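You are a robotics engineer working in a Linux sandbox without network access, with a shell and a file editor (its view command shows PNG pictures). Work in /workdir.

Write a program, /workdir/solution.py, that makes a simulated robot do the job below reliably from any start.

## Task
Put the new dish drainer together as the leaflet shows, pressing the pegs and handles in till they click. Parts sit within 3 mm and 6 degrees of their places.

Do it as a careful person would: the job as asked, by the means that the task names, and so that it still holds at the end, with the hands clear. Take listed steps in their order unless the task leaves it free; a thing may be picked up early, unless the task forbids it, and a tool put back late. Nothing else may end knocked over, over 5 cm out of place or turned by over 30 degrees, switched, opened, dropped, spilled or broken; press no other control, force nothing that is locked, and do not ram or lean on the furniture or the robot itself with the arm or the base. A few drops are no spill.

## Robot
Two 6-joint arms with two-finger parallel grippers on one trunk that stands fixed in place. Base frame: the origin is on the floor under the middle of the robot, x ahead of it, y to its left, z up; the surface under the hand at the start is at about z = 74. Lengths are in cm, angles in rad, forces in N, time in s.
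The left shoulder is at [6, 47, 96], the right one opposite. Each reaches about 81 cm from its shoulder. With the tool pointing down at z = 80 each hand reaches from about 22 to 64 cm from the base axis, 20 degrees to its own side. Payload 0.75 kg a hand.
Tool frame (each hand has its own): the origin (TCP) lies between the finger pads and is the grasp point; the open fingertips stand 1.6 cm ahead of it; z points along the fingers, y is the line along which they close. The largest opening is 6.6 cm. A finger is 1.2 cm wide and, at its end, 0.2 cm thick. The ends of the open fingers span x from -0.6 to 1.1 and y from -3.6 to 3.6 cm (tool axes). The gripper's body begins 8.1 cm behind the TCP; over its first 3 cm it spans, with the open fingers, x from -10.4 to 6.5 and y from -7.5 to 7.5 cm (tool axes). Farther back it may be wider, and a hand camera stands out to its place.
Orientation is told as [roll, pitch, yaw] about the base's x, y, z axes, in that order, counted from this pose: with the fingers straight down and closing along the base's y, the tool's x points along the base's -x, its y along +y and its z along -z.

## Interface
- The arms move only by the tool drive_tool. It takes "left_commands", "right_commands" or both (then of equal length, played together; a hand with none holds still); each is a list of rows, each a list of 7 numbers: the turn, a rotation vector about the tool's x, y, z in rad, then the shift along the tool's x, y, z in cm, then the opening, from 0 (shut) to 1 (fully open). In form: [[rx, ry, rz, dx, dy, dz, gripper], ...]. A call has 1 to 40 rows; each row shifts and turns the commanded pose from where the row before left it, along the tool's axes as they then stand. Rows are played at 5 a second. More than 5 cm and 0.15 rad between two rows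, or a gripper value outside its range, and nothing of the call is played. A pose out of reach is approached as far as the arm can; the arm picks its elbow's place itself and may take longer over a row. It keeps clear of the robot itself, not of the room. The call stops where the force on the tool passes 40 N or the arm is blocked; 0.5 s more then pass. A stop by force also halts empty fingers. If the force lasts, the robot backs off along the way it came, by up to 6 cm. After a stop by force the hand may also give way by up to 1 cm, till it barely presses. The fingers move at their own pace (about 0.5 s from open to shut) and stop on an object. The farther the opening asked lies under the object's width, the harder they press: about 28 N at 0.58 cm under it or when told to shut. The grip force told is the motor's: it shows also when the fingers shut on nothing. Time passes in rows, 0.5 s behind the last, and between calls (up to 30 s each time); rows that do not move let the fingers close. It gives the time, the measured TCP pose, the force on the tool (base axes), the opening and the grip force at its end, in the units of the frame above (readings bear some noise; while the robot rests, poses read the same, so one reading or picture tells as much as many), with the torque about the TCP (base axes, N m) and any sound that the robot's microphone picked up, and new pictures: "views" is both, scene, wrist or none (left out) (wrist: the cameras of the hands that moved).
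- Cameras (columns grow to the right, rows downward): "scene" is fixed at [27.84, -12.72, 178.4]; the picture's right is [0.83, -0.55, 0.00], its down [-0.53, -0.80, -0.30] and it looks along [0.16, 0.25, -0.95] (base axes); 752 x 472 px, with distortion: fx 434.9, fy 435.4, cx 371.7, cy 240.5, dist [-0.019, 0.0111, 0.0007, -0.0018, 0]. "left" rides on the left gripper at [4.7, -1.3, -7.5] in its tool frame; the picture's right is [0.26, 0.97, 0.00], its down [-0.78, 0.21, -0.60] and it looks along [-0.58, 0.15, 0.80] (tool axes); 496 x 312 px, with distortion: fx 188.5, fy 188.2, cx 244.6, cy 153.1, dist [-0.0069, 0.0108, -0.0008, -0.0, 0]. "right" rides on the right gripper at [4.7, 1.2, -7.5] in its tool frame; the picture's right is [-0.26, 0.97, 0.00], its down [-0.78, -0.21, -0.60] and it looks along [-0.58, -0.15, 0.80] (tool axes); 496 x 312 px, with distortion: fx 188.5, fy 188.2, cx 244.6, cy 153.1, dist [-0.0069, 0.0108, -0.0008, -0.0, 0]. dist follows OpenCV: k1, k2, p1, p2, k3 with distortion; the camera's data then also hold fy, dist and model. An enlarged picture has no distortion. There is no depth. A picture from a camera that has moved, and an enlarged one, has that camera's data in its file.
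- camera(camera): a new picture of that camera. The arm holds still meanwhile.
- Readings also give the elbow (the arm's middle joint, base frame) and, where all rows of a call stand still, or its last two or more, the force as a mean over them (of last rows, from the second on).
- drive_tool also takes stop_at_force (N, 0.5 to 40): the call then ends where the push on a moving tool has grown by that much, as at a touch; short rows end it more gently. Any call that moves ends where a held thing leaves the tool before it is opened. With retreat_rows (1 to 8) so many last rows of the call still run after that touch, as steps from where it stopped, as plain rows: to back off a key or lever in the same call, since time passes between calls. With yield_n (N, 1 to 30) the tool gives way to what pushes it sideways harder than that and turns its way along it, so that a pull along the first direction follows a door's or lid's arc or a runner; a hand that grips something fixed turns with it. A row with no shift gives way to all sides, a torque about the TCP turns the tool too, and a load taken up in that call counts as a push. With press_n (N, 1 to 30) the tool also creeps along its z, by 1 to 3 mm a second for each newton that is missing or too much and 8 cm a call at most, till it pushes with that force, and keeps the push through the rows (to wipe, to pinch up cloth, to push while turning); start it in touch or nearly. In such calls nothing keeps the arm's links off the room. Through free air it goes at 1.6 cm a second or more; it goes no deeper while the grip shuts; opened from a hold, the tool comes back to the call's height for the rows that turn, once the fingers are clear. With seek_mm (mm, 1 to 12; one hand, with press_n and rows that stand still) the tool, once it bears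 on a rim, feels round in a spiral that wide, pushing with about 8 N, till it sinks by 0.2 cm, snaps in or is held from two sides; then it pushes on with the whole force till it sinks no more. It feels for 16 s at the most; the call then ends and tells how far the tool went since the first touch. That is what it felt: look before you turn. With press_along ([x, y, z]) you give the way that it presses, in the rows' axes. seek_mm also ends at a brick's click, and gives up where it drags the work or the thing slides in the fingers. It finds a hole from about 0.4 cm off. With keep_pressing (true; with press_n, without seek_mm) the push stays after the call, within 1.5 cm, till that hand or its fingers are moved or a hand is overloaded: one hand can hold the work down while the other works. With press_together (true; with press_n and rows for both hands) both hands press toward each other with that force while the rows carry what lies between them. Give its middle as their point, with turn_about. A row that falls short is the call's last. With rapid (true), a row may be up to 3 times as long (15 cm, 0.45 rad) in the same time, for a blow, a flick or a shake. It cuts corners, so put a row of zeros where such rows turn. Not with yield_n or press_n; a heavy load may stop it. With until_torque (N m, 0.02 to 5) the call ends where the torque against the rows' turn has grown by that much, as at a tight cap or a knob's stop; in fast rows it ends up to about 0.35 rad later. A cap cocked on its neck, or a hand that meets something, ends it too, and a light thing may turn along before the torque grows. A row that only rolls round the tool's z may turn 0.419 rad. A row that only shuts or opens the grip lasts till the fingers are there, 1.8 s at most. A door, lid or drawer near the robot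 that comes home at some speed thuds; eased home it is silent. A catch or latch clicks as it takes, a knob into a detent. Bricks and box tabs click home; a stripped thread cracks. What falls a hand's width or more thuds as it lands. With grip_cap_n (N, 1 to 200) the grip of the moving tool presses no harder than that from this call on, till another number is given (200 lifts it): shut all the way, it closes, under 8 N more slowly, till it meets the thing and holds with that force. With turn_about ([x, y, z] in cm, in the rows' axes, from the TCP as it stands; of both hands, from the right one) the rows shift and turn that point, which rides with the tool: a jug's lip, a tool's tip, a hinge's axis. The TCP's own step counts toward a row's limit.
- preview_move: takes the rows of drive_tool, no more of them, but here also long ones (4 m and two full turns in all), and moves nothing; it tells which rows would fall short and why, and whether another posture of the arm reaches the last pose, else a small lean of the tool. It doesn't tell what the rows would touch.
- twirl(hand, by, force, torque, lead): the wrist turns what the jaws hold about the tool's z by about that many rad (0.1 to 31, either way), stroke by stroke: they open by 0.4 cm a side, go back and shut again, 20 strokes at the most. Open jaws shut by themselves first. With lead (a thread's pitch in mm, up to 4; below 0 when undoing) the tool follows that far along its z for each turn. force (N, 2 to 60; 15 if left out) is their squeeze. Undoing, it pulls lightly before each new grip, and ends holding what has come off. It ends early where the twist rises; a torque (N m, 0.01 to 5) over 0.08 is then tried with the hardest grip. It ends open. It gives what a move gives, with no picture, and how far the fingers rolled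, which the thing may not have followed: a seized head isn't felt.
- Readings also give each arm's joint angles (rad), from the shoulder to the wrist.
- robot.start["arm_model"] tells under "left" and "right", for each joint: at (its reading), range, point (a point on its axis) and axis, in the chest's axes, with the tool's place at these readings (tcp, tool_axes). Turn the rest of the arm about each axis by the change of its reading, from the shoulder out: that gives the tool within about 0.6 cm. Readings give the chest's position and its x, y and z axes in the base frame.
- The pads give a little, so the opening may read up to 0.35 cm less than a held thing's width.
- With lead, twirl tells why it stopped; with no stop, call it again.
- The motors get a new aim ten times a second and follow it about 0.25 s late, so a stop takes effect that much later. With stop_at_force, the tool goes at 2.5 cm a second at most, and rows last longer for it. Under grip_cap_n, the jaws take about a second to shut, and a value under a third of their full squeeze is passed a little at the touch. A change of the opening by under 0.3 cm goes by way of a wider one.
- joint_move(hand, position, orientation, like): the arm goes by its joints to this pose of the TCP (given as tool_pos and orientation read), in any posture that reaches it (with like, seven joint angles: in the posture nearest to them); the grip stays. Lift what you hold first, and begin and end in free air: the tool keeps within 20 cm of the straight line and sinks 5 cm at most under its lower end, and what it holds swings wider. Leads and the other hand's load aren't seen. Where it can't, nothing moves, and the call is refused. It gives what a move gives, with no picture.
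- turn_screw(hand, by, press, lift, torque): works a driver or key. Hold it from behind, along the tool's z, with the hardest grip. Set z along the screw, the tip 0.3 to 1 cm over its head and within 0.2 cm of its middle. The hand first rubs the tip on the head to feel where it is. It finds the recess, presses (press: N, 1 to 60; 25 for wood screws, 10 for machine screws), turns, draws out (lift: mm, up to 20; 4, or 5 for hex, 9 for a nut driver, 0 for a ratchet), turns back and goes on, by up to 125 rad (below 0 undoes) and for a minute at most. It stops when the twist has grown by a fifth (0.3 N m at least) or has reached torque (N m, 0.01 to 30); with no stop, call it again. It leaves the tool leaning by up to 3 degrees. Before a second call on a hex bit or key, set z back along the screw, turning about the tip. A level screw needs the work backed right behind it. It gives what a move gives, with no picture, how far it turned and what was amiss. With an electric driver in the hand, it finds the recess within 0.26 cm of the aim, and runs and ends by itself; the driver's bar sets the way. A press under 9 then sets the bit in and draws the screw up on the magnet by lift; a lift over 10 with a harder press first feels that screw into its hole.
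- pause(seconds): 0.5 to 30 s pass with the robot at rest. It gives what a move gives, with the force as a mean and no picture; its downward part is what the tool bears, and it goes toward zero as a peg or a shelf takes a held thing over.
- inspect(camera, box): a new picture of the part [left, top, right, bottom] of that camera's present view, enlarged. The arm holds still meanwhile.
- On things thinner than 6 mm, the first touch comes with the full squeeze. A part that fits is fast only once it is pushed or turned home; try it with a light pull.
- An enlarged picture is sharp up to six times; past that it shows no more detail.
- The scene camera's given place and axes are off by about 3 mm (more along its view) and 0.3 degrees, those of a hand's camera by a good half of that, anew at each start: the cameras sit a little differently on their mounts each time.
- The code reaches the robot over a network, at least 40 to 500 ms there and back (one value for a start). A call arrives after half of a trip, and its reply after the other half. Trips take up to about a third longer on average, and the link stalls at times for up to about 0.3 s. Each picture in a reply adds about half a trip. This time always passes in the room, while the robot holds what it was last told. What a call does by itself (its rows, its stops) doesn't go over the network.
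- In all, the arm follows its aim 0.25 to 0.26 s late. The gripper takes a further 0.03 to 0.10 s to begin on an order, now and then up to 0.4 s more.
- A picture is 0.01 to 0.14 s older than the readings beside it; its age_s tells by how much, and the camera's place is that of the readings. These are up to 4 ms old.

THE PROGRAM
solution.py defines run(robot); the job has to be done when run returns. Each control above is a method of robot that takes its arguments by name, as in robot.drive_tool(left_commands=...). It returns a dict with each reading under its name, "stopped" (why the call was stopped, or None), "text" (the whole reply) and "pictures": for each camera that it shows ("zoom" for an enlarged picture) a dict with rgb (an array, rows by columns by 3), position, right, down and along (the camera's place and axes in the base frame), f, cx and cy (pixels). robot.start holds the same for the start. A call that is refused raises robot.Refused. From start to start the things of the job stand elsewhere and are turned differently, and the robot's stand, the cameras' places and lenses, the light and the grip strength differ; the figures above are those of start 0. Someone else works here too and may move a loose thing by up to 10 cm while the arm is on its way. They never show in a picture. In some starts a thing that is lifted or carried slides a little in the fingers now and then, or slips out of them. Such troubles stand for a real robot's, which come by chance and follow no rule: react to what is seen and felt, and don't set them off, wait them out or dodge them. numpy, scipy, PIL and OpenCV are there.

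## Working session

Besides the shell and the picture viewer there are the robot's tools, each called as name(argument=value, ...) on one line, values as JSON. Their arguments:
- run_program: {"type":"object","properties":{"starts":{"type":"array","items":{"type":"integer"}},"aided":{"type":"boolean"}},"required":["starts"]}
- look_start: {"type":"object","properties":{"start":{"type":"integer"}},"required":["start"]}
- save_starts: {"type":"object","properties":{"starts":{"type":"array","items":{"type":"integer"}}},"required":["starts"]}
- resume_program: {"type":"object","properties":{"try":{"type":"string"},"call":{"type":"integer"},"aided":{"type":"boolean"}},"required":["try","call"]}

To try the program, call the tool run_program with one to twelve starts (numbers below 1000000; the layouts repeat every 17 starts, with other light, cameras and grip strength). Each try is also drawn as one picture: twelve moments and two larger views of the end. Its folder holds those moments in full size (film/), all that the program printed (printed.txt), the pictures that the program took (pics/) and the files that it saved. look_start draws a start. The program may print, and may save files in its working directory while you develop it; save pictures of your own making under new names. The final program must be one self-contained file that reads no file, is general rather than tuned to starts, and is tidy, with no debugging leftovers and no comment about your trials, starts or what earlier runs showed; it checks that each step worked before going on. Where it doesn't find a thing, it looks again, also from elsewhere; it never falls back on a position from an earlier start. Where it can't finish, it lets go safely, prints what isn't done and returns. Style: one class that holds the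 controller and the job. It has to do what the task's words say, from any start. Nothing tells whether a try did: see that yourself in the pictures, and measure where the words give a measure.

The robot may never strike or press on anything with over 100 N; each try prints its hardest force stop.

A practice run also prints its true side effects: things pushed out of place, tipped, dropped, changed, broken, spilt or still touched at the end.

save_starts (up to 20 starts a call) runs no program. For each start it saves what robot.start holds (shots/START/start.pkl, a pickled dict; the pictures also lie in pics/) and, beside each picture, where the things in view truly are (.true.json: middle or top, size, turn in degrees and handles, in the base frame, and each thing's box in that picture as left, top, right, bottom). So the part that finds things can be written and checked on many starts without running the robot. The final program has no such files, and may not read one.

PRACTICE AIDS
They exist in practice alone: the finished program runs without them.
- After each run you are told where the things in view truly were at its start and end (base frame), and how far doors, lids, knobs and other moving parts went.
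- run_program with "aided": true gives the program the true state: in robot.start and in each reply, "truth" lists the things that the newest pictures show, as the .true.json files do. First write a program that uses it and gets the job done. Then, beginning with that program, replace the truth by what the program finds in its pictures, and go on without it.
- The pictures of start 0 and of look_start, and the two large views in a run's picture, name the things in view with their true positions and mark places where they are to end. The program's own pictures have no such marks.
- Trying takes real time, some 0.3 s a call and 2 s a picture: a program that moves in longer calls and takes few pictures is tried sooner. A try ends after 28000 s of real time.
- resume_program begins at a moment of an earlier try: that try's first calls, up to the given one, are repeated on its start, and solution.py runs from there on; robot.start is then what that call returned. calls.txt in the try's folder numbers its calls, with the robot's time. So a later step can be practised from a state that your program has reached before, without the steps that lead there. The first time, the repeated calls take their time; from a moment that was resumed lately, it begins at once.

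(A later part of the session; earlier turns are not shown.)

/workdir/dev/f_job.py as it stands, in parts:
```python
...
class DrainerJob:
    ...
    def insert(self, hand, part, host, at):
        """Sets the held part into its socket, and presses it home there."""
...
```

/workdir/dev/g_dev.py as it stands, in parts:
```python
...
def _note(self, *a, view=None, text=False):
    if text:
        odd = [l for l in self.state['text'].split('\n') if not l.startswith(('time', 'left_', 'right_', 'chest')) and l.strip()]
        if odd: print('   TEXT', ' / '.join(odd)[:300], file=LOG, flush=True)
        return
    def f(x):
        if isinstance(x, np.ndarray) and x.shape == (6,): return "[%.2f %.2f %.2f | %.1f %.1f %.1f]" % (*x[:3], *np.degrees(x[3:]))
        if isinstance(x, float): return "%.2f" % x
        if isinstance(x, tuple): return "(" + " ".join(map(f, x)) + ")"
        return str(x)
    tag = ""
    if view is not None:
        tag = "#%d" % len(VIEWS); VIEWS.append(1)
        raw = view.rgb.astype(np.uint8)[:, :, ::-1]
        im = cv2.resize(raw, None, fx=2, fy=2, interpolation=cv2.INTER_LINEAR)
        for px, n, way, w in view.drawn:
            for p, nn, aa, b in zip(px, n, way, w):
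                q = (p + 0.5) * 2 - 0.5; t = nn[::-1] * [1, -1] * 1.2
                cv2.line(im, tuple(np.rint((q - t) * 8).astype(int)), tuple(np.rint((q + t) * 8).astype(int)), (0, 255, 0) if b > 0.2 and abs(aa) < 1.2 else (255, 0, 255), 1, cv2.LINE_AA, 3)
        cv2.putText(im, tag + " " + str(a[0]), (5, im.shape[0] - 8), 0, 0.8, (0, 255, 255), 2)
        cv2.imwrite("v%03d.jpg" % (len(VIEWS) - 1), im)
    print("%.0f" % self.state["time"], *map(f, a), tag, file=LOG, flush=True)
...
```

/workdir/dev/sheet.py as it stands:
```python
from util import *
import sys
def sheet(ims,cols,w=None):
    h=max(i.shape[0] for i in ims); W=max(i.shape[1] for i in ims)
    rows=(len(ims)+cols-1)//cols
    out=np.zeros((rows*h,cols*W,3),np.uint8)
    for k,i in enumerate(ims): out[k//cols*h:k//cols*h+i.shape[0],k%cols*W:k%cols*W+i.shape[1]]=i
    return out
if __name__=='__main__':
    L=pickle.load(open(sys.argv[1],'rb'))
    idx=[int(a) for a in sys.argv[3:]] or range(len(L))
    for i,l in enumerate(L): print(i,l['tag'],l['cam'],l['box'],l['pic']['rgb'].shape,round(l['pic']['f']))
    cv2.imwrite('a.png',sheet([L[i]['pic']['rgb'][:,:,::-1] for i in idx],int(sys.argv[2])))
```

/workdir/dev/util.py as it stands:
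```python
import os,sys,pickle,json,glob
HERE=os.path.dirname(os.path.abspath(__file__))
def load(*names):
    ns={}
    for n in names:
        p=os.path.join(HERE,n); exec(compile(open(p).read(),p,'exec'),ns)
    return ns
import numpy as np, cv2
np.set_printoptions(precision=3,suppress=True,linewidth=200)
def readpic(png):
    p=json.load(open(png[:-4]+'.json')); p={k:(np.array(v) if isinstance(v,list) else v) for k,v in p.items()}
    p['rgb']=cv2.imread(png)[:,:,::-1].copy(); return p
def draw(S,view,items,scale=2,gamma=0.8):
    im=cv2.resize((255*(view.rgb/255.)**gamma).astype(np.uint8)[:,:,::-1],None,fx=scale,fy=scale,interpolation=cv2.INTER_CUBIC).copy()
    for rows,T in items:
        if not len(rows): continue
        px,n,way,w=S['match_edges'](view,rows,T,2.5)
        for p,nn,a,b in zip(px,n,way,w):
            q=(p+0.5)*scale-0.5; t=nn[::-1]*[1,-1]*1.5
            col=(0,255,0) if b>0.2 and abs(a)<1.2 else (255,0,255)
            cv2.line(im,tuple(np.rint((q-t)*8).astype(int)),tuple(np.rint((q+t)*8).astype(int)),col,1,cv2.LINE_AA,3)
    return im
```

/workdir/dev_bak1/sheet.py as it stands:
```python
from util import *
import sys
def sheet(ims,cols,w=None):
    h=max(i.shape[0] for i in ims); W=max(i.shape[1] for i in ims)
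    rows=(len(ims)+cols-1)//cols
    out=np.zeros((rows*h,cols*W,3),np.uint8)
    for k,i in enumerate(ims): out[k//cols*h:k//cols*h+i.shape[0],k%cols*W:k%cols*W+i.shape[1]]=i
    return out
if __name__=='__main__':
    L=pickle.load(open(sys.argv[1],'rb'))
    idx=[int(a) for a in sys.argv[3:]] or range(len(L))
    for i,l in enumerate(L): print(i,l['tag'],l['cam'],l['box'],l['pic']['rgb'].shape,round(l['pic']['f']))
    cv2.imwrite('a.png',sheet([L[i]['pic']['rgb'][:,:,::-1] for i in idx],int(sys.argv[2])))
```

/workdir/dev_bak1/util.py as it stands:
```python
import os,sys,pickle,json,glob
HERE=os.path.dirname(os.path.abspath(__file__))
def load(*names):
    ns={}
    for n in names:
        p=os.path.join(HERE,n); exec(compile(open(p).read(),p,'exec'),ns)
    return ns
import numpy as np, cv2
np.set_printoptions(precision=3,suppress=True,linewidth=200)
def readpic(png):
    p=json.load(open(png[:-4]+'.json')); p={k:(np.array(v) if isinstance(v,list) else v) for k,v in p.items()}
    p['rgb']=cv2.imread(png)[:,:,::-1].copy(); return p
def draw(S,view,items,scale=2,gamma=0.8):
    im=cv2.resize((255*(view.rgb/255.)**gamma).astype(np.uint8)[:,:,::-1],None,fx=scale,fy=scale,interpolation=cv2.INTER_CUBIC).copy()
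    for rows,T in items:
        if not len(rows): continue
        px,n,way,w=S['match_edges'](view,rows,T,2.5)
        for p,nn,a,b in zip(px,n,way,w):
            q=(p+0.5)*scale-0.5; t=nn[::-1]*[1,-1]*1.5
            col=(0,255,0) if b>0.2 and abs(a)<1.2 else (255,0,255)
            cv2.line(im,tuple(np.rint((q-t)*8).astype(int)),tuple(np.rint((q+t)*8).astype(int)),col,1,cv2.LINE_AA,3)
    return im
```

run_program(starts=[0,2,4,5,9,13], aided=true)

```text
start 0: the program ran to its end; ended at 787 s after 353 calls; force stops 0; side effects: drainer cup is still touched; picture: runs/016_start0/film.png
truly, at the start (base frame, cm): drainer base middle [57.1, 14.8, 75.2], turned 93.0 degrees; tall plate hoop middle [60.7, 52.9, 79.1], turned -89.0 degrees; tall plate hoop middle [46.8, 45.7, 79.1], turned -89.0 degrees; tall plate hoop middle [60.9, 38.9, 79.1], turned -89.0 degrees; low plate hoop middle [46.7, 52.7, 77.7], turned -89.0 degrees; low plate hoop middle [60.8, 45.9, 77.7], turned -89.0 degrees; low plate hoop middle [46.9, 38.7, 77.7], turned -89.0 degrees; cutlery cup middle [34.6, 0.5, 78.7], turned -128.0 degrees; cutlery cup middle [33.0, 15.3, 78.7], turned -95.0 degrees; tumbler peg middle [39.9, -11.8, 79.1], turned 94.0 degrees; tumbler peg middle [40.2, -16.8, 79.1], turned 94.0 degrees; tumbler peg middle [40.5, -21.8, 79.1], turned 94.0 degrees; tumbler peg middle [40.9, -26.7, 79.1], turned 94.0 degrees; drainer handle middle [57.0, -20.2, 77.6], turned -86.0 degrees; drainer handle middle [57.4, -26.2, 77.6], turned -86.0 degrees; peg packing tray middle [50.9, -18.6, 74.8], turned -86.0 degrees
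truly, at the end (base frame, cm): drainer base middle [44.5, 14.0, 75.2], turned 19.0 degrees; tall plate hoop middle [34.7, 15.2, 79.2], turned -161.0 degrees; tall plate hoop middle [31.9, 14.3, 79.2], turned -161.0 degrees; tall plate hoop middle [37.5, 16.1, 79.2], turned -161.0 degrees; low plate hoop middle [42.9, 18.0, 77.8], turned -161.0 degrees; low plate hoop middle [40.2, 17.0, 77.8], turned -161.0 degrees; low plate hoop middle [45.7, 18.9, 77.8], turned -161.0 degrees; cutlery cup middle [-2.0, 20.5, 96.8], turned -17.0 degrees; cutlery cup middle [31.5, 38.5, 78.7], turned -84.0 degrees; tumbler peg middle [39.9, -11.8, 79.1], turned 94.0 degrees; tumbler peg middle [40.2, -16.8, 79.1], turned 94.0 degrees; tumbler peg middle [40.5, -21.8, 79.1], turned 94.0 degrees; tumbler peg middle [40.9, -26.7, 79.1], turned 94.0 degrees; drainer handle middle [57.0, -20.2, 77.6], turned -86.0 degrees; drainer handle middle [57.4, -26.2, 77.6], turned -86.0 degrees
the cup is not where it was
the cup does not go in

start 2: the program ran to its end; ended at 687 s after 339 calls; force stops 0; side effects: drainer cup is still touched; picture: runs/016_start2/film.png
truly, at the start (base frame, cm): drainer base middle [52.5, 14.1, 75.2], turned -88.0 degrees; tall plate hoop middle [60.0, 55.0, 79.1], turned -88.0 degrees; tall plate hoop middle [46.3, 47.5, 79.1], turned -88.0 degrees; tall plate hoop middle [60.6, 41.0, 79.1], turned -88.0 degrees; low plate hoop middle [46.1, 54.5, 77.7], turned -88.0 degrees; low plate hoop middle [60.3, 48.0, 77.7], turned -88.0 degrees; low plate hoop middle [46.6, 40.5, 77.7], turned -88.0 degrees; cutlery cup middle [58.1, -12.7, 79.1], turned -60.0 degrees; cutlery cup middle [34.1, 2.3, 78.7], turned -104.0 degrees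; tumbler peg middle [40.5, -9.8, 79.1], turned 91.0 degrees; tumbler peg middle [40.5, -14.8, 79.1], turned 91.0 degrees; tumbler peg middle [40.6, -19.8, 79.1], turned 91.0 degrees; tumbler peg middle [40.7, -24.8, 79.1], turned 91.0 degrees; drainer handle middle [57.1, -19.0, 77.6], turned -89.0 degrees; drainer handle middle [57.2, -25.0, 77.6], turned -89.0 degrees; hoop packing tray middle [53.3, 47.7, 74.8], turned -88.0 degrees
truly, at the end (base frame, cm): drainer base middle [36.8, 13.7, 75.2], turned -95.0 degrees; tall plate hoop middle [42.1, 25.0, 79.2], turned -96.0 degrees; tall plate hoop middle [41.6, 19.2, 79.2], turned -95.0 degrees; tall plate hoop middle [41.9, 22.1, 79.2], turned -96.0 degrees; low plate hoop middle [41.0, 13.5, 77.8], turned -95.0 degrees; low plate hoop middle [40.8, 10.6, 77.8], turned -95.0 degrees; low plate hoop middle [41.3, 16.3, 77.8], turned -95.0 degrees; cutlery cup middle [36.2, 4.2, 79.2], turned -5.0 degrees; cutlery cup middle [-2.0, 23.8, 97.2], turned -107.0 degrees; tumbler peg middle [40.5, -9.8, 79.1], turned 91.0 degrees; tumbler peg middle [40.5, -14.8, 79.1], turned 91.0 degrees; tumbler peg middle [40.6, -19.8, 79.1], turned 91.0 degrees; tumbler peg middle [40.7, -24.8, 79.1], turned 91.0 degrees; drainer handle middle [57.1, -19.0, 77.6], turned -89.0 degrees; drainer handle middle [57.2, -25.0, 77.6], turned -89.0 degrees
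the base is not where it was

start 4: the program ran to its end; ended at 150 s after 52 calls; force stops 0; side effects: none; picture: runs/016_start4/film.png
truly, at the start (base frame, cm): drainer base middle [56.6, 14.3, 75.2], turned -93.0 degrees; tall plate hoop middle [61.8, 52.1, 79.1], turned -90.0 degrees; tall plate hoop middle [47.8, 45.1, 79.1], turned -90.0 degrees; tall plate hoop middle [61.7, 38.1, 79.1], turned -90.0 degrees; low plate hoop middle [47.8, 52.1, 77.7], turned -90.0 degrees; low plate hoop middle [61.8, 45.1, 77.7], turned -90.0 degrees; low plate hoop middle [47.7, 38.1, 77.7], turned -90.0 degrees; cutlery cup middle [54.8, -34.0, 78.7], turned -57.0 degrees; cutlery cup middle [38.7, 13.3, 78.7], turned -132.0 degrees; tumbler peg middle [45.0, -9.0, 79.1], turned 90.0 degrees; tumbler peg middle [45.0, -14.0, 79.1], turned 90.0 degrees; tumbler peg middle [45.0, -19.0, 79.1], turned 90.0 degrees; tumbler peg middle [45.0, -24.0, 79.1], turned 90.0 degrees; drainer handle middle [61.5, -18.5, 77.6], turned -90.0 degrees; drainer handle middle [61.5, -24.5, 77.6], turned -90.0 degrees; hoop packing tray middle [54.8, 45.1, 74.8], turned -90.0 degrees
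truly, at the end (base frame, cm): drainer base middle [43.1, 14.8, 75.2], turned -100.0 degrees; tall plate hoop middle [61.8, 52.1, 79.1], turned -90.0 degrees; tall plate hoop middle [47.8, 45.1, 79.1], turned -90.0 degrees; tall plate hoop middle [61.7, 38.1, 79.1], turned -90.0 degrees; low plate hoop middle [47.8, 52.1, 77.7], turned -90.0 degrees; low plate hoop middle [61.8, 45.1, 77.7], turned -90.0 degrees; low plate hoop middle [47.7, 38.1, 77.7], turned -90.0 degrees; cutlery cup middle [54.8, -34.0, 78.7], turned -57.0 degrees; cutlery cup middle [46.4, -45.7, 78.7], turned -109.0 degrees; tumbler peg middle [45.0, -9.0, 79.1], turned 90.0 degrees; tumbler peg middle [45.0, -14.0, 79.1], turned 90.0 degrees; tumbler peg middle [45.0, -19.0, 79.1], turned 90.0 degrees; tumbler peg middle [45.0, -24.0, 79.1], turned 90.0 degrees; drainer handle middle [61.5, -18.5, 77.6], turned -90.0 degrees; drainer handle middle [61.5, -24.5, 77.6], turned -90.0 degrees
the cup is not where it was
a cup is not in sight
a cup is not in sight

start 5: the program ran to its end; ended at 373 s after 181 calls; force stops 0; side effects: drainer hoop is still touched; picture: runs/016_start5/film.png
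truly, at the start (base frame, cm): drainer base middle [51.8, 0.1, 75.2], turned 85.0 degrees; tall plate hoop middle [64.1, 40.1, 79.1], turned -88.0 degrees; tall plate hoop middle [50.3, 32.7, 79.1], turned -88.0 degrees; tall plate hoop middle [64.5, 26.1, 79.1], turned -88.0 degrees; low plate hoop middle [50.1, 39.6, 77.7], turned -88.0 degrees; low plate hoop middle [64.3, 33.1, 77.7], turned -88.0 degrees; low plate hoop middle [50.5, 25.7, 77.7], turned -88.0 degrees; cutlery cup middle [52.4, -29.6, 79.1], turned 19.0 degrees; cutlery cup middle [37.7, -37.4, 78.7], turned -14.0 degrees; tumbler peg middle [46.1, -25.7, 79.1], turned 93.0 degrees; tumbler peg middle [46.4, -30.7, 79.1], turned 93.0 degrees; tumbler peg middle [46.6, -35.7, 79.1], turned 93.0 degrees; tumbler peg middle [46.9, -40.7, 79.1], turned 93.0 degrees; drainer handle middle [63.1, -34.4, 77.6], turned -87.0 degrees; drainer handle middle [63.4, -40.4, 77.6], turned -87.0 degrees; hoop packing tray middle [57.3, 32.9, 74.8], turned -88.0 degrees
truly, at the end (base frame, cm): drainer base middle [46.9, 3.1, 75.2], turned 10.0 degrees; tall plate hoop middle [37.4, 5.7, 79.2], turned -170.0 degrees; tall plate hoop middle [34.6, 5.2, 79.2], turned -170.0 degrees; tall plate hoop middle [40.3, 6.2, 79.2], turned -170.0 degrees; low plate hoop middle [-2.1, 22.3, 96.4], turned 161.0 degrees; low plate hoop middle [64.3, 33.1, 77.7], turned -88.0 degrees; low plate hoop middle [48.7, 8.5, 78.4], turned -170.0 degrees; cutlery cup middle [52.4, -29.6, 79.1], turned 19.0 degrees; cutlery cup middle [37.7, -37.4, 78.7], turned -14.0 degrees; tumbler peg middle [46.1, -25.7, 79.1], turned 93.0 degrees; tumbler peg middle [46.4, -30.7, 79.1], turned 93.0 degrees; tumbler peg middle [46.6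, -35.7, 79.1], turned 93.0 degrees; tumbler peg middle [46.9, -40.7, 79.1], turned 93.0 degrees; drainer handle middle [63.1, -34.4, 77.6], turned -87.0 degrees; drainer handle middle [63.4, -40.4, 77.6], turned -87.0 degrees
the base is not where it was

start 9: the program ran to its end; ended at 1121 s after 567 calls; force stops 0; side effects: none; picture: runs/016_start9/film.png
truly, at the start (base frame, cm): drainer base middle [48.3, 4.7, 75.2], turned -86.0 degrees; tall plate hoop middle [55.1, 44.0, 79.1], turned -95.0 degrees; tall plate hoop middle [40.6, 38.1, 79.1], turned -95.0 degrees; tall plate hoop middle [54.0, 30.0, 79.1], turned -95.0 degrees; low plate hoop middle [41.2, 45.1, 77.7], turned -95.0 degrees; low plate hoop middle [54.5, 37.0, 77.7], turned -95.0 degrees; low plate hoop middle [40.0, 31.2, 77.7], turned -95.0 degrees; cutlery cup middle [29.9, -5.2, 78.7], turned 101.0 degrees; cutlery cup middle [39.7, -44.3, 78.7], turned 19.0 degrees; tumbler peg middle [35.0, -19.0, 79.1], turned 90.0 degrees; tumbler peg middle [35.0, -24.0, 79.1], turned 90.0 degrees; tumbler peg middle [35.0, -29.0, 79.1], turned 90.0 degrees; tumbler peg middle [35.0, -34.0, 79.1], turned 90.0 degrees; drainer handle middle [51.5, -28.5, 77.6], turned -90.0 degrees; drainer handle middle [51.5, -34.5, 77.6], turned -90.0 degrees; peg packing tray middle [45.5, -26.5, 74.8], turned -90.0 degrees
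truly, at the end (base frame, cm): drainer base middle [40.8, 0.9, 75.2], turned -18.0 degrees; tall plate hoop middle [33.6, 7.6, 79.2], turned -18.0 degrees; tall plate hoop middle [30.8, 8.5, 79.2], turned -18.0 degrees; tall plate hoop middle [36.3, 6.8, 79.2], turned -18.0 degrees; low plate hoop middle [41.9, 4.9, 77.8], turned 162.0 degrees; low plate hoop middle [39.1, 5.8, 77.8], turned 162.0 degrees; low plate hoop middle [44.6, 4.1, 77.8], turned -18.0 degrees; cutlery cup middle [52.0, 4.9, 79.2], turned 162.0 degrees; cutlery cup middle [49.9, -1.8, 79.2], turned 72.0 degrees; tumbler peg middle [28.3, -2.8, 79.3], turned 72.0 degrees; tumbler peg middle [35.1, -4.8, 79.2], turned -109.0 degrees; tumbler peg middle [41.8, -7.1, 79.2], turned -76.0 degrees; tumbler peg middle [48.8, -9.4, 79.2], turned 131.0 degrees; drainer handle middle [55.3, -3.7, 77.7], turned -18.0 degrees; drainer handle middle [26.3, 5.5, 77.7], turned -18.0 degrees

start 13: the program ran to its end; ended at 913 s after 485 calls; force stops 0; side effects: none; picture: runs/016_start13/film.png
truly, at the start (base frame, cm): drainer base middle [42.1, -4.7, 75.2], turned -94.0 degrees; tall plate hoop middle [54.2, 33.1, 79.1], turned -91.0 degrees; tall plate hoop middle [40.2, 26.3, 79.1], turned -91.0 degrees; tall plate hoop middle [54.1, 19.1, 79.1], turned -91.0 degrees; low plate hoop middle [40.2, 33.3, 77.7], turned -91.0 degrees; low plate hoop middle [54.2, 26.1, 77.7], turned -91.0 degrees; low plate hoop middle [40.1, 19.3, 77.7], turned -91.0 degrees; cutlery cup middle [55.6, -33.5, 79.1], turned 102.0 degrees; cutlery cup middle [43.4, -38.2, 79.1], turned -112.0 degrees; tumbler peg middle [35.5, -31.4, 79.1], turned 95.0 degrees; tumbler peg middle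 [35.9, -36.3, 79.1], turned 95.0 degrees; tumbler peg middle [36.4, -41.3, 79.1], turned 95.0 degrees; tumbler peg middle [36.8, -46.3, 79.1], turned 95.0 degrees; drainer handle middle [52.8, -39.3, 77.6], turned -85.0 degrees; drainer handle middle [53.3, -45.3, 77.6], turned -85.0 degrees; hoop packing tray middle [47.2, 26.2, 74.8], turned -91.0 degrees
truly, at the end (base frame, cm): drainer base middle [38.0, -6.3, 75.2], turned -66.0 degrees; tall plate hoop middle [38.2, 3.6, 79.2], turned 114.0 degrees; tall plate hoop middle [37.1, 6.2, 79.2], turned 114.0 degrees; tall plate hoop middle [39.4, 0.9, 79.2], turned 114.0 degrees; low plate hoop middle [41.8, -4.4, 77.8], turned -66.0 degrees; low plate hoop middle [40.6, -1.7, 77.8], turned 114.0 degrees; low plate hoop middle [42.9, -7.0, 77.8], turned 114.0 degrees; cutlery cup middle [48.4, -12.0, 79.2], turned 113.0 degrees; cutlery cup middle [42.0, -14.8, 79.2], turned 114.0 degrees; tumbler peg middle [35.7, -19.1, 79.2], turned 24.0 degrees; tumbler peg middle [32.8, -12.6, 79.2], turned 24.0 degrees; tumbler peg middle [30.0, -6.0, 79.2], turned 22.0 degrees; tumbler peg middle [27.1, 0.7, 79.2], turned -65.0 degrees; drainer handle middle [31.9, 7.7, 77.7], turned -66.0 degrees; drainer handle middle [44.1, -20.2, 77.7], turned -66.0 degrees
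the cup is not where it was
```

```bash
cd /workdir; for s in 0 2 4 5 9 13; do echo "== $s"; grep -E "RESULT" runs/016_start$s/log.txt | awk '{printf "%s:%s ",$3,$4}'; echo; grep -E "CHECK" runs/016_start$s/log.txt | awk '{printf "%s:%s(%s) ",$3,$4,$7}'; echo;  grep -E "TROUBLE|ASIDE|hold|dragged|stood" runs/016_start$s/log.txt | cut -c1-150; done; cat runs/016*/log.txt | grep TEXT | cut -c1-100 | sort | uniq -c
```

```text
== 0
tall:0 tall:1 tall:0 low:0 low:1 low:0 
tall:0.80(0.13) tall:0.93(0.03) tall:0.86(0.12) low:0.85(0.11) low:0.79(0.22) low:0.86(0.60) 
11 ASIDE left 0.00 [32.76 15.54] [33.5 40. ] 
68 stood [-2.40 -1.73 0.50 | -4.1 2.1 1.9] 
72 ASIDE left 0.12 [34.3   0.82] [33.5 49. ] 
77 TROUBLE the cup is not where it was 
84 ASIDE left 0.00 [39.26  7.83] [33.5 49.5] 
144 stood [-1.63 -3.37 0.55 | -5.3 0.1 1.4] 
166 hold 1.64 1.67 28.30 
179 dragged [-0.22 0.03 0.00 | 0.0 -0.0 -2.2] 1.64  base [45.7, 13.1] 21.0 
181 dragged [-0.20 0.01 0.00 | 0.0 -0.0 -1.8] 1.64  base [45.6, 13.2] 21.0 
183 dragged [-0.03 -0.13 0.00 | 0.0 0.0 0.8] 1.64  base [44.8, 13.6] 18.0 
775 TROUBLE the cup does not go in 
== 2
tall:0 tall:4 tall:0 low:1 low:0 low:0 cup:3 
tall:0.91(0.13) tall:0.87(0.29) tall:0.89(0.13) low:0.91(0.03) low:0.89(0.00) low:0.92(0.67) cup:0.78(-0.18) 
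10 ASIDE left 0.01 [34.37  2.19] [34. 39.] 
79 stood [-2.76 -1.07 0.55 | -2.3 2.3 3.2] 
98 hold 5.25 5.25 23.00 
104 dragged [-0.62 0.16 -0.00 | 0.0 0.0 0.0] 5.25  base [39.2, 12.6] -96.0 
106 dragged [-0.49 0.13 -0.00 | 0.0 0.0 -0.4] 5.25  base [39.1, 12.7] -96.0 
108 dragged [0.01 -0.03 -0.00 | 0.0 0.0 -0.2] 5.25  base [38.6, 12.8] -96.0 
678 TROUBLE the base is not where it was 
== 4


11 ASIDE right 2.44 [38.86 13.2 ] [ 44. -47.] 
37 TROUBLE the cup is not where it was 
45 ASIDE right 2.90 [38.87 13.41] [ 44. -47.] 
94 stood [1.91 -0.16 2.42 | -0.1 -3.0 -1.1] 
124 hold 5.22 5.25 33.30 
130 dragged [-0.12 -0.22 0.00 | -0.0 0.0 -0.3] 5.22  base [43.1, 14.8] -100.0 
142 TROUBLE a cup is not in sight 
142 TROUBLE a cup is not in sight 
== 5
tall:3 tall:1 tall:0 low:0 
tall:0.83(0.16) tall:0.84(0.02) tall:0.86(-0.19) low:0.83(-0.08) 
53 hold 2.76 2.80 26.00 
65 dragged [-0.35 0.07 -0.00 | 0.0 0.0 -1.7] 2.76  base [47.6, 2.0] 12.0 
67 dragged [-0.29 -0.01 -0.00 | -0.0 0.0 -1.1] 2.76  base [47.6, 1.9] 11.0 
364 TROUBLE the base is not where it was 
== 9
tall:0 tall:0 tall:0 low:0 low:0 low:1 cup:0 cup:0 handle:10 handle:0 peg:0 peg:0 peg:3 peg:0 
tall:0.94(0.23) tall:0.95(0.22) tall:0.92(0.20) low:0.93(0.67) low:0.86(0.22) low:0.94(-0.25) cup:0.64(-0.19) cup:0.77(-0.11) handle:0.88(0.48) handle:0.92(-0.03) peg:0.52(0.09) peg:0.73(-0.57) peg:0.79(-0.27) peg:0.60(0.04) 
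10 ASIDE right 0.00 [30.29 -4.45] [ 40. -64.] 
65 stood [0.01 1.71 -0.13 | 4.7 -0.3 -1.7] 
90 hold 5.24 5.25 33.20 
99 dragged [-0.48 0.05 -0.00 | 0.0 0.0 -0.2] 5.24  base [41.0, 4.1] -34.0 
154 hold 2.76 2.80 33.80 
164 dragged [0.55 0.33 0.00 | 0.0 -0.0 -5.6] 3.01  base [39.0, 6.9] -78.0 
165 dragged [-0.09 -0.23 0.00 | -0.0 -0.0 0.5] 3.02  base [38.0, 7.3] -84.0 
796 hold 5.21 5.25 32.80 
807 dragged [-0.04 0.31 -0.00 | -0.0 0.0 2.2] 5.21  base [41.0, 0.8] -20.0 
809 dragged [-0.02 0.28 -0.00 | 0.0 0.0 1.9] 5.21  base [41.0, 0.8] -20.0 
811 dragged [0.08 -0.00 -0.00 | 0.0 0.0 0.1] 5.22  base [40.8, 1.2] -19.0 
== 13
tall:0 tall:0 tall:0 low:1 low:0 low:0 cup:8 cup:0 handle:0 handle:0 peg:0 peg:0 peg:1 peg:0 
tall:0.88(0.08) tall:0.91(0.05) tall:0.90(0.04) low:0.85(-0.16) low:0.91(0.14) low:0.79(0.16) cup:0.88(-0.12) cup:0.72(-0.04) handle:0.85(-0.05) handle:0.76(0.87) peg:0.89(0.21) peg:0.69(-0.06) peg:0.76(0.01) peg:0.79(-0.34) 
49 hold 5.23 5.25 30.10 
64 dragged [-0.10 0.21 0.00 | -0.0 -0.0 1.3] 5.23  base [40.3, 1.6] -6.0 
386 hold 5.23 5.25 29.80 
396 dragged [0.16 0.35 0.00 | 0.0 -0.0 -1.0] 5.23  base [38.6, -5.5] -64.0 
398 dragged [0.12 0.03 0.00 | 0.0 -0.0 0.1] 5.23  base [38.6, -5.4] -66.0 
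433 TROUBLE the cup is not where it was 
     33    TEXT left joints allow a turn about the tool's z of: [0.698, -5.236]
      8    TEXT left joints allow a turn about the tool's z of: [0.698, -5.411]
     15    TEXT left joints allow a turn about the tool's z of: [1.92, -4.014]
     31    TEXT left joints allow a turn about the tool's z of: [2.094, -3.84]
     17    TEXT left joints allow a turn about the tool's z of: [2.094, -4.014]
     70    TEXT left joints allow a turn about the tool's z of: [2.269, -3.665]
     21    TEXT left joints allow a turn about the tool's z of: [2.269, -3.84]
     21    TEXT left joints allow a turn about the tool's z of: [2.443, -3.491]
     73    TEXT left joints allow a turn about the tool's z of: [2.443, -3.665]
     14    TEXT left joints allow a turn about the tool's z of: [2.618, -3.316]
     15    TEXT left joints allow a turn about the tool's z of: [2.618, -3.491]
     32    TEXT left joints allow a turn about the tool's z of: [2.793, -3.142]
     43    TEXT left joints allow a turn about the tool's z of: [2.967, -2.967]
     30    TEXT left joints allow a turn about the tool's z of: [2.967, -3.142]
     40    TEXT left joints allow a turn about the tool's z of: [3.142, -2.793]
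     11    TEXT left joints allow a turn about the tool's z of: [3.142, -2.967]
     37    TEXT left joints allow a turn about the tool's z of: [3.316, -2.618]
     20    TEXT left joints allow a turn about the tool's z of: [3.316, -2.793]
     61    TEXT left joints allow a turn about the tool's z of: [3.491, -2.443]
     21    TEXT left joints allow a turn about the tool's z of: [3.491, -2.618]
     79    TEXT left joints allow a turn about the tool's z of: [3.665, -2.269]
     32    TEXT left joints allow a turn about the tool's z of: [3.665, -2.443]
     31    TEXT left joints allow a turn about the tool's z of: [3.84, -2.094]
     16    TEXT left joints allow a turn about the tool's z of: [3.84, -2.269]
     14    TEXT left joints allow a turn about the tool's z of: [4.014, -1.92]
      1    TEXT left joints allow a turn about the tool's z of: [4.014, -2.094]
      3    TEXT left joints allow a turn about the tool's z of: [4.538, -1.396]
      8    TEXT left joints allow a turn about the tool's z of: [4.712, -1.222]
      3    TEXT left joints allow a turn about the tool's z of: [4.712, -1.396]
      8    TEXT left joints allow a turn about the tool's z of: [4.887, -1.047]
      6    TEXT left joints allow a turn about the tool's z of: [5.061, -0.873]
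     11    TEXT left joints allow a turn about the tool's z of: [5.236, -0.698]
      1    TEXT left joints allow a turn about the tool's z of: [5.236, -0.873]
     87    TEXT left joints allow a turn about the tool's z of: [5.411, -0.698]
      6    TEXT right joints allow a turn about the tool's z of: [0.698, -5.236]
     17    TEXT right joints allow a turn about the tool's z of: [0.873, -5.061]
      1    TEXT right joints allow a turn about the tool's z of: [0.873, -5.061] / heard: snap
      7    TEXT right joints allow a turn about the tool's z of: [0.873, -5.236]
      1    TEXT right joints allow a turn about the tool's z of: [0.873, -5.236] / heard: snap
     73    TEXT right joints allow a turn about the tool's z of: [1.047, -4.887]
      1    TEXT right joints allow a turn about the tool's z of: [1.047, -4.887] / heard: snap
     12    TEXT right joints allow a turn about the tool's z of: [1.571, -4.363]
      1    TEXT right joints allow a turn about the tool's z of: [1.571, -4.363] / heard: snap
      8    TEXT right joints allow a turn about the tool's z of: [2.094, -3.84]
     23    TEXT right joints allow a turn about the tool's z of: [2.094, -4.014]
      1    TEXT right joints allow a turn about the tool's z of: [2.094, -4.014] / heard: snap
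     35    TEXT right joints allow a turn about the tool's z of: [2.269, -3.665]
     10    TEXT right joints allow a turn about the tool's z of: [2.443, -3.491]
     62    TEXT right joints allow a turn about the tool's z of: [2.443, -3.665]
      1    TEXT right joints allow a turn about the tool's z of: [2.443, -3.665] / heard: snap
     34    TEXT right joints allow a turn about the tool's z of: [2.618, -3.316]
      5    TEXT right joints allow a turn about the tool's z of: [2.618, -3.491]
     20    TEXT right joints allow a turn about the tool's z of: [2.793, -3.142]
     10    TEXT right joints allow a turn about the tool's z of: [2.793, -3.316]
     46    TEXT right joints allow a turn about the tool's z of: [2.967, -2.967]
      2    TEXT right joints allow a turn about the tool's z of: [2.967, -2.967] / heard: snap
     26    TEXT right joints allow a turn about the tool's z of: [2.967, -3.142]
      1    TEXT right joints allow a turn about the tool's z of: [2.967, -3.142] / heard: snap
      8    TEXT right joints allow a turn about the tool's z of: [3.142, -2.793]
      1    TEXT right joints allow a turn about the tool's z of: [3.142, -2.967]
      1    TEXT right joints allow a turn about the tool's z of: [3.316, -2.618]
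      1    TEXT right joints allow a turn about the tool's z of: [3.316, -2.793]
     16    TEXT right joints allow a turn about the tool's z of: [3.491, -2.443]
      8    TEXT right joints allow a turn about the tool's z of: [3.491, -2.618]
      3    TEXT right joints allow a turn about the tool's z of: [3.665, -2.269]
     32    TEXT right joints allow a turn about the tool's z of: [3.665, -2.443]
     13    TEXT right joints allow a turn about the tool's z of: [3.84, -2.094]
     11    TEXT right joints allow a turn about the tool's z of: [4.014, -1.92]
      3    TEXT right joints allow a turn about the tool's z of: [4.014, -2.094]
      4    TEXT right joints allow a turn about the tool's z of: [4.712, -1.222]
      1    TEXT right joints allow a turn about the tool's z of: [4.712, -1.396]
     28    TEXT right joints allow a turn about the tool's z of: [4.887, -1.222]
      1    TEXT right joints allow a turn about the tool's z of: [4.887, -1.222] / heard: snap
      6    TEXT right joints allow a turn about the tool's z of: [5.061, -0.873]
     14    TEXT right joints allow a turn about the tool's z of: [5.236, -0.698]
      3    TEXT right joints allow a turn about the tool's z of: [5.236, -0.873]
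     19    TEXT right joints allow a turn about the tool's z of: [5.411, -0.524]
      2    TEXT right joints allow a turn about the tool's z of: [5.411, -0.524] / heard: snap
     15    TEXT right joints allow a turn about the tool's z of: [5.411, -0.698]
      2    TEXT right joints allow a turn about the tool's z of: [5.585, -0.524]
```

View /workdir/runs/016_start9/film.png

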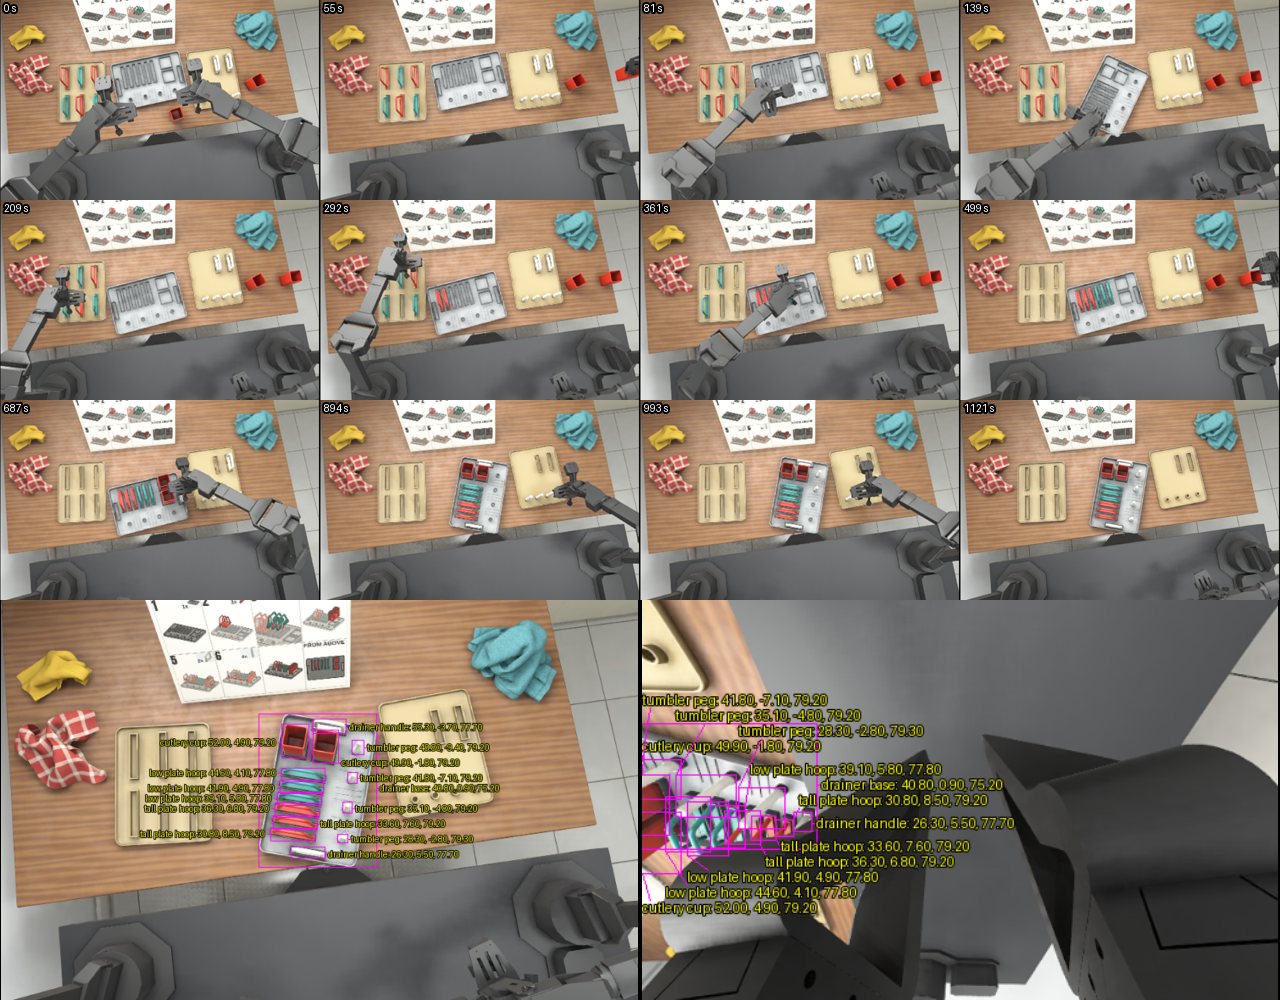

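```bash
cd /workdir; sed -i "s/('time', 'left_', 'right_', 'chest')/('time', 'left', 'right', 'chest')/" dev/g_dev.py; for s in 0 2 4 5 9 13; do sed -i '/joints allow.*\]$/d; s/TEXT.*heard/heard/' runs/016_start$s/log.txt; done; sed -n 8,45p runs/016_start0/log.txt | grep -v settle | cut -c1-160; echo; grep -v settle runs/016_start4/log.txt | sed -n 7,60p | cut -c1-160
```

```text
11 ASIDE left 0.00 [32.76 15.54] [33.5 40. ] 
32 hand cup 0.78 [-0.34 -0.27 0.39 | -0.8 -1.3 2.4] #1
35 hand cup 0.76 [-0.33 -0.26 0.39 | -0.8 -1.3 2.3] #2
42 grip 5.09 28.20 
46 held 0.72 0.71 [-0.04 -0.05 -0.04 | -0.1 -0.5 -0.6] 
46 lifted 5.09 #3
50 held 0.69 0.68 [-0.01 -0.00 -0.02 | -0.0 -0.1 0.0] 
68 stood [-2.40 -1.73 0.50 | -4.1 2.1 1.9] 
72 ASIDE left 0.12 [34.3   0.82] [33.5 49. ] 
77 hand cup 0.03 [-0.65 -1.06 0.63 | -1.6 -1.5 2.3] #4
77 TROUBLE the cup is not where it was 
84 survey base 0.65 [56.69 14.98] 92.95 
84 survey hoop_tray 0.76 [53.72 45.97] 0.45 
84 survey peg_tray 0.69 [ 50.39 -18.34] 3.45 
84 survey cup 0.73 0.83 [39.26  7.83 74.  ] 52.07 
84 survey cup 0.73 0.75 [31.46 38.83 74.  ] 5.59 
84 surveyed #5
84 PLAN 13.59 4324 (left [ 9.75 10.66] 0 [44.19 13.73] 17.95) tall0 tall1 tall2 low5 low4 low3 cup6 cup7 handle8 (left [-10.55  -8.88] 0 [41.69 11.23] -79.55) h
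84 ASIDE left 0.00 [39.26  7.83] [33.5 49.5] 
105 hand cup 0.82 [-0.37 -0.29 0.48 | -0.7 -1.0 2.3] #6
108 hand cup 0.83 [-0.38 -0.29 0.45 | -0.6 -0.7 2.4] #7
120 grip 5.10 28.40 
123 held 0.72 0.72 [-0.05 -0.05 -0.02 | 0.0 -0.3 -0.4] 
123 lifted 5.10 #8
128 held 0.66 0.66 [-0.03 -0.01 -0.03 | -0.1 -0.5 0.3] 
144 stood [-1.63 -3.37 0.55 | -5.3 0.1 1.4] 
153 hand base 0.81 [-0.52 -0.08 0.18 | -1.2 -0.8 2.7] #9
156 hand base 0.73 [-0.54 -0.11 0.13 | -1.0 -0.8 2.7] #10
166 hold 1.64 1.67 28.30 

11 PLAN 21.64 2932 (left [-3.35 -8.88] 0 [42.96 14.27] -100.57) tall0 tall1 tall2 low5 low4 low3 cup6 cup7 handle9 (left [-10.55  -8.88] 0 [49.21 10.52] -3.07) 
11 ASIDE right 2.44 [38.86 13.2 ] [ 44. -47.] 
34 hand cup 0.72 [-0.61 -0.49 -0.00 | -0.7 -0.2 3.2] #1
37 hand cup 0.03 [-0.51 -0.01 -0.09 | -0.6 -0.3 3.6] #2
37 TROUBLE the cup is not where it was 
45 survey base 0.68 [56.71 14.27] -93.08 
45 survey hoop_tray 0.75 [54.92 45.1 ] -0.15 
45 survey peg_tray 0.66 [ 55.63 -16.74] -0.13 
45 survey cup 0.67 0.88 [ 54.97 -34.39  74.  ] 33.18 
45 survey cup 0.66 0.92 [38.87 13.41 74.  ] 43.67 
45 surveyed #3
45 PLAN 22.19 2932 (left [-3.35 -8.88] 0 [42.96 14.27] -100.58) tall0 tall1 tall2 low5 low4 low3 cup6 cup7 handle9 (left [-10.55  -8.88] 0 [49.21 10.52] -3.08) 
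45 ASIDE right 2.90 [38.87 13.41] [ 44. -47.] 
64 hand cup 0.76 [-0.10 -0.29 -0.09 | -0.6 0.0 2.2] #4
67 hand cup 0.75 [-0.12 -0.32 -0.13 | -0.5 0.0 1.8] #5
78 grip 5.11 32.50 
81 held 0.72 0.73 [0.04 0.02 0.04 | -0.3 0.3 -0.1] 
81 lifted 5.11 #6
87 held 0.63 0.65 [0.01 0.02 0.04 | -0.1 -0.2 0.2] 
94 stood [1.91 -0.16 2.42 | -0.1 -3.0 -1.1] 
108 hand base 0.70 [-0.06 0.29 0.16 | -1.7 1.1 0.0] #7
111 hand base 0.75 [-0.11 0.36 0.15 | -1.7 1.3 0.2] #8
124 hold 5.22 5.25 33.30 
130 dragged [-0.12 -0.22 0.00 | -0.0 0.0 -0.3] 5.22  base [43.1, 14.8] -100.0 
142 survey base 0.65 [43.11 14.79] -99.99 
142 survey hoop_tray 0.75 [54.92 45.1 ] -0.19 
142 survey peg_tray 0.67 [ 55.63 -16.73] -0.12 
142 survey cup 0.68 0.90 [ 54.97 -34.39  74.  ] 33.15 
142 TROUBLE a cup is not in sight 
142 survey base 0.65 [43.11 14.79] -99.98 
142 survey hoop_tray 0.75 [54.92 45.1 ] -0.20 
142 survey peg_tray 0.67 [ 55.63 -16.73] -0.13 
142 survey cup 0.68 0.90 [ 54.97 -34.39  74.  ] 33.16 
142 TROUBLE a cup is not in sight 
```

```bash
cd /workdir; ls runs/016_start4/pics | grep png | tail -5; python - <<'E'
import cv2,glob,sys
sys.path.insert(0,'dev')
from sheet import sheet
d='runs/016_start4/'
Z=sorted(glob.glob(d+'pics/*zoom.png'))
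ims=[cv2.resize(cv2.imread(d+'v%03d.jpg'%i),(752,472),interpolation=cv2.INTER_AREA) for i in (1,2,5)]+[cv2.imread(Z[-2])]
cv2.imwrite('a.png',sheet(ims,2))
E
```

```text
050_zoom.png
065_zoom.png
066_zoom.png
067_zoom.png
068_zoom.png
```

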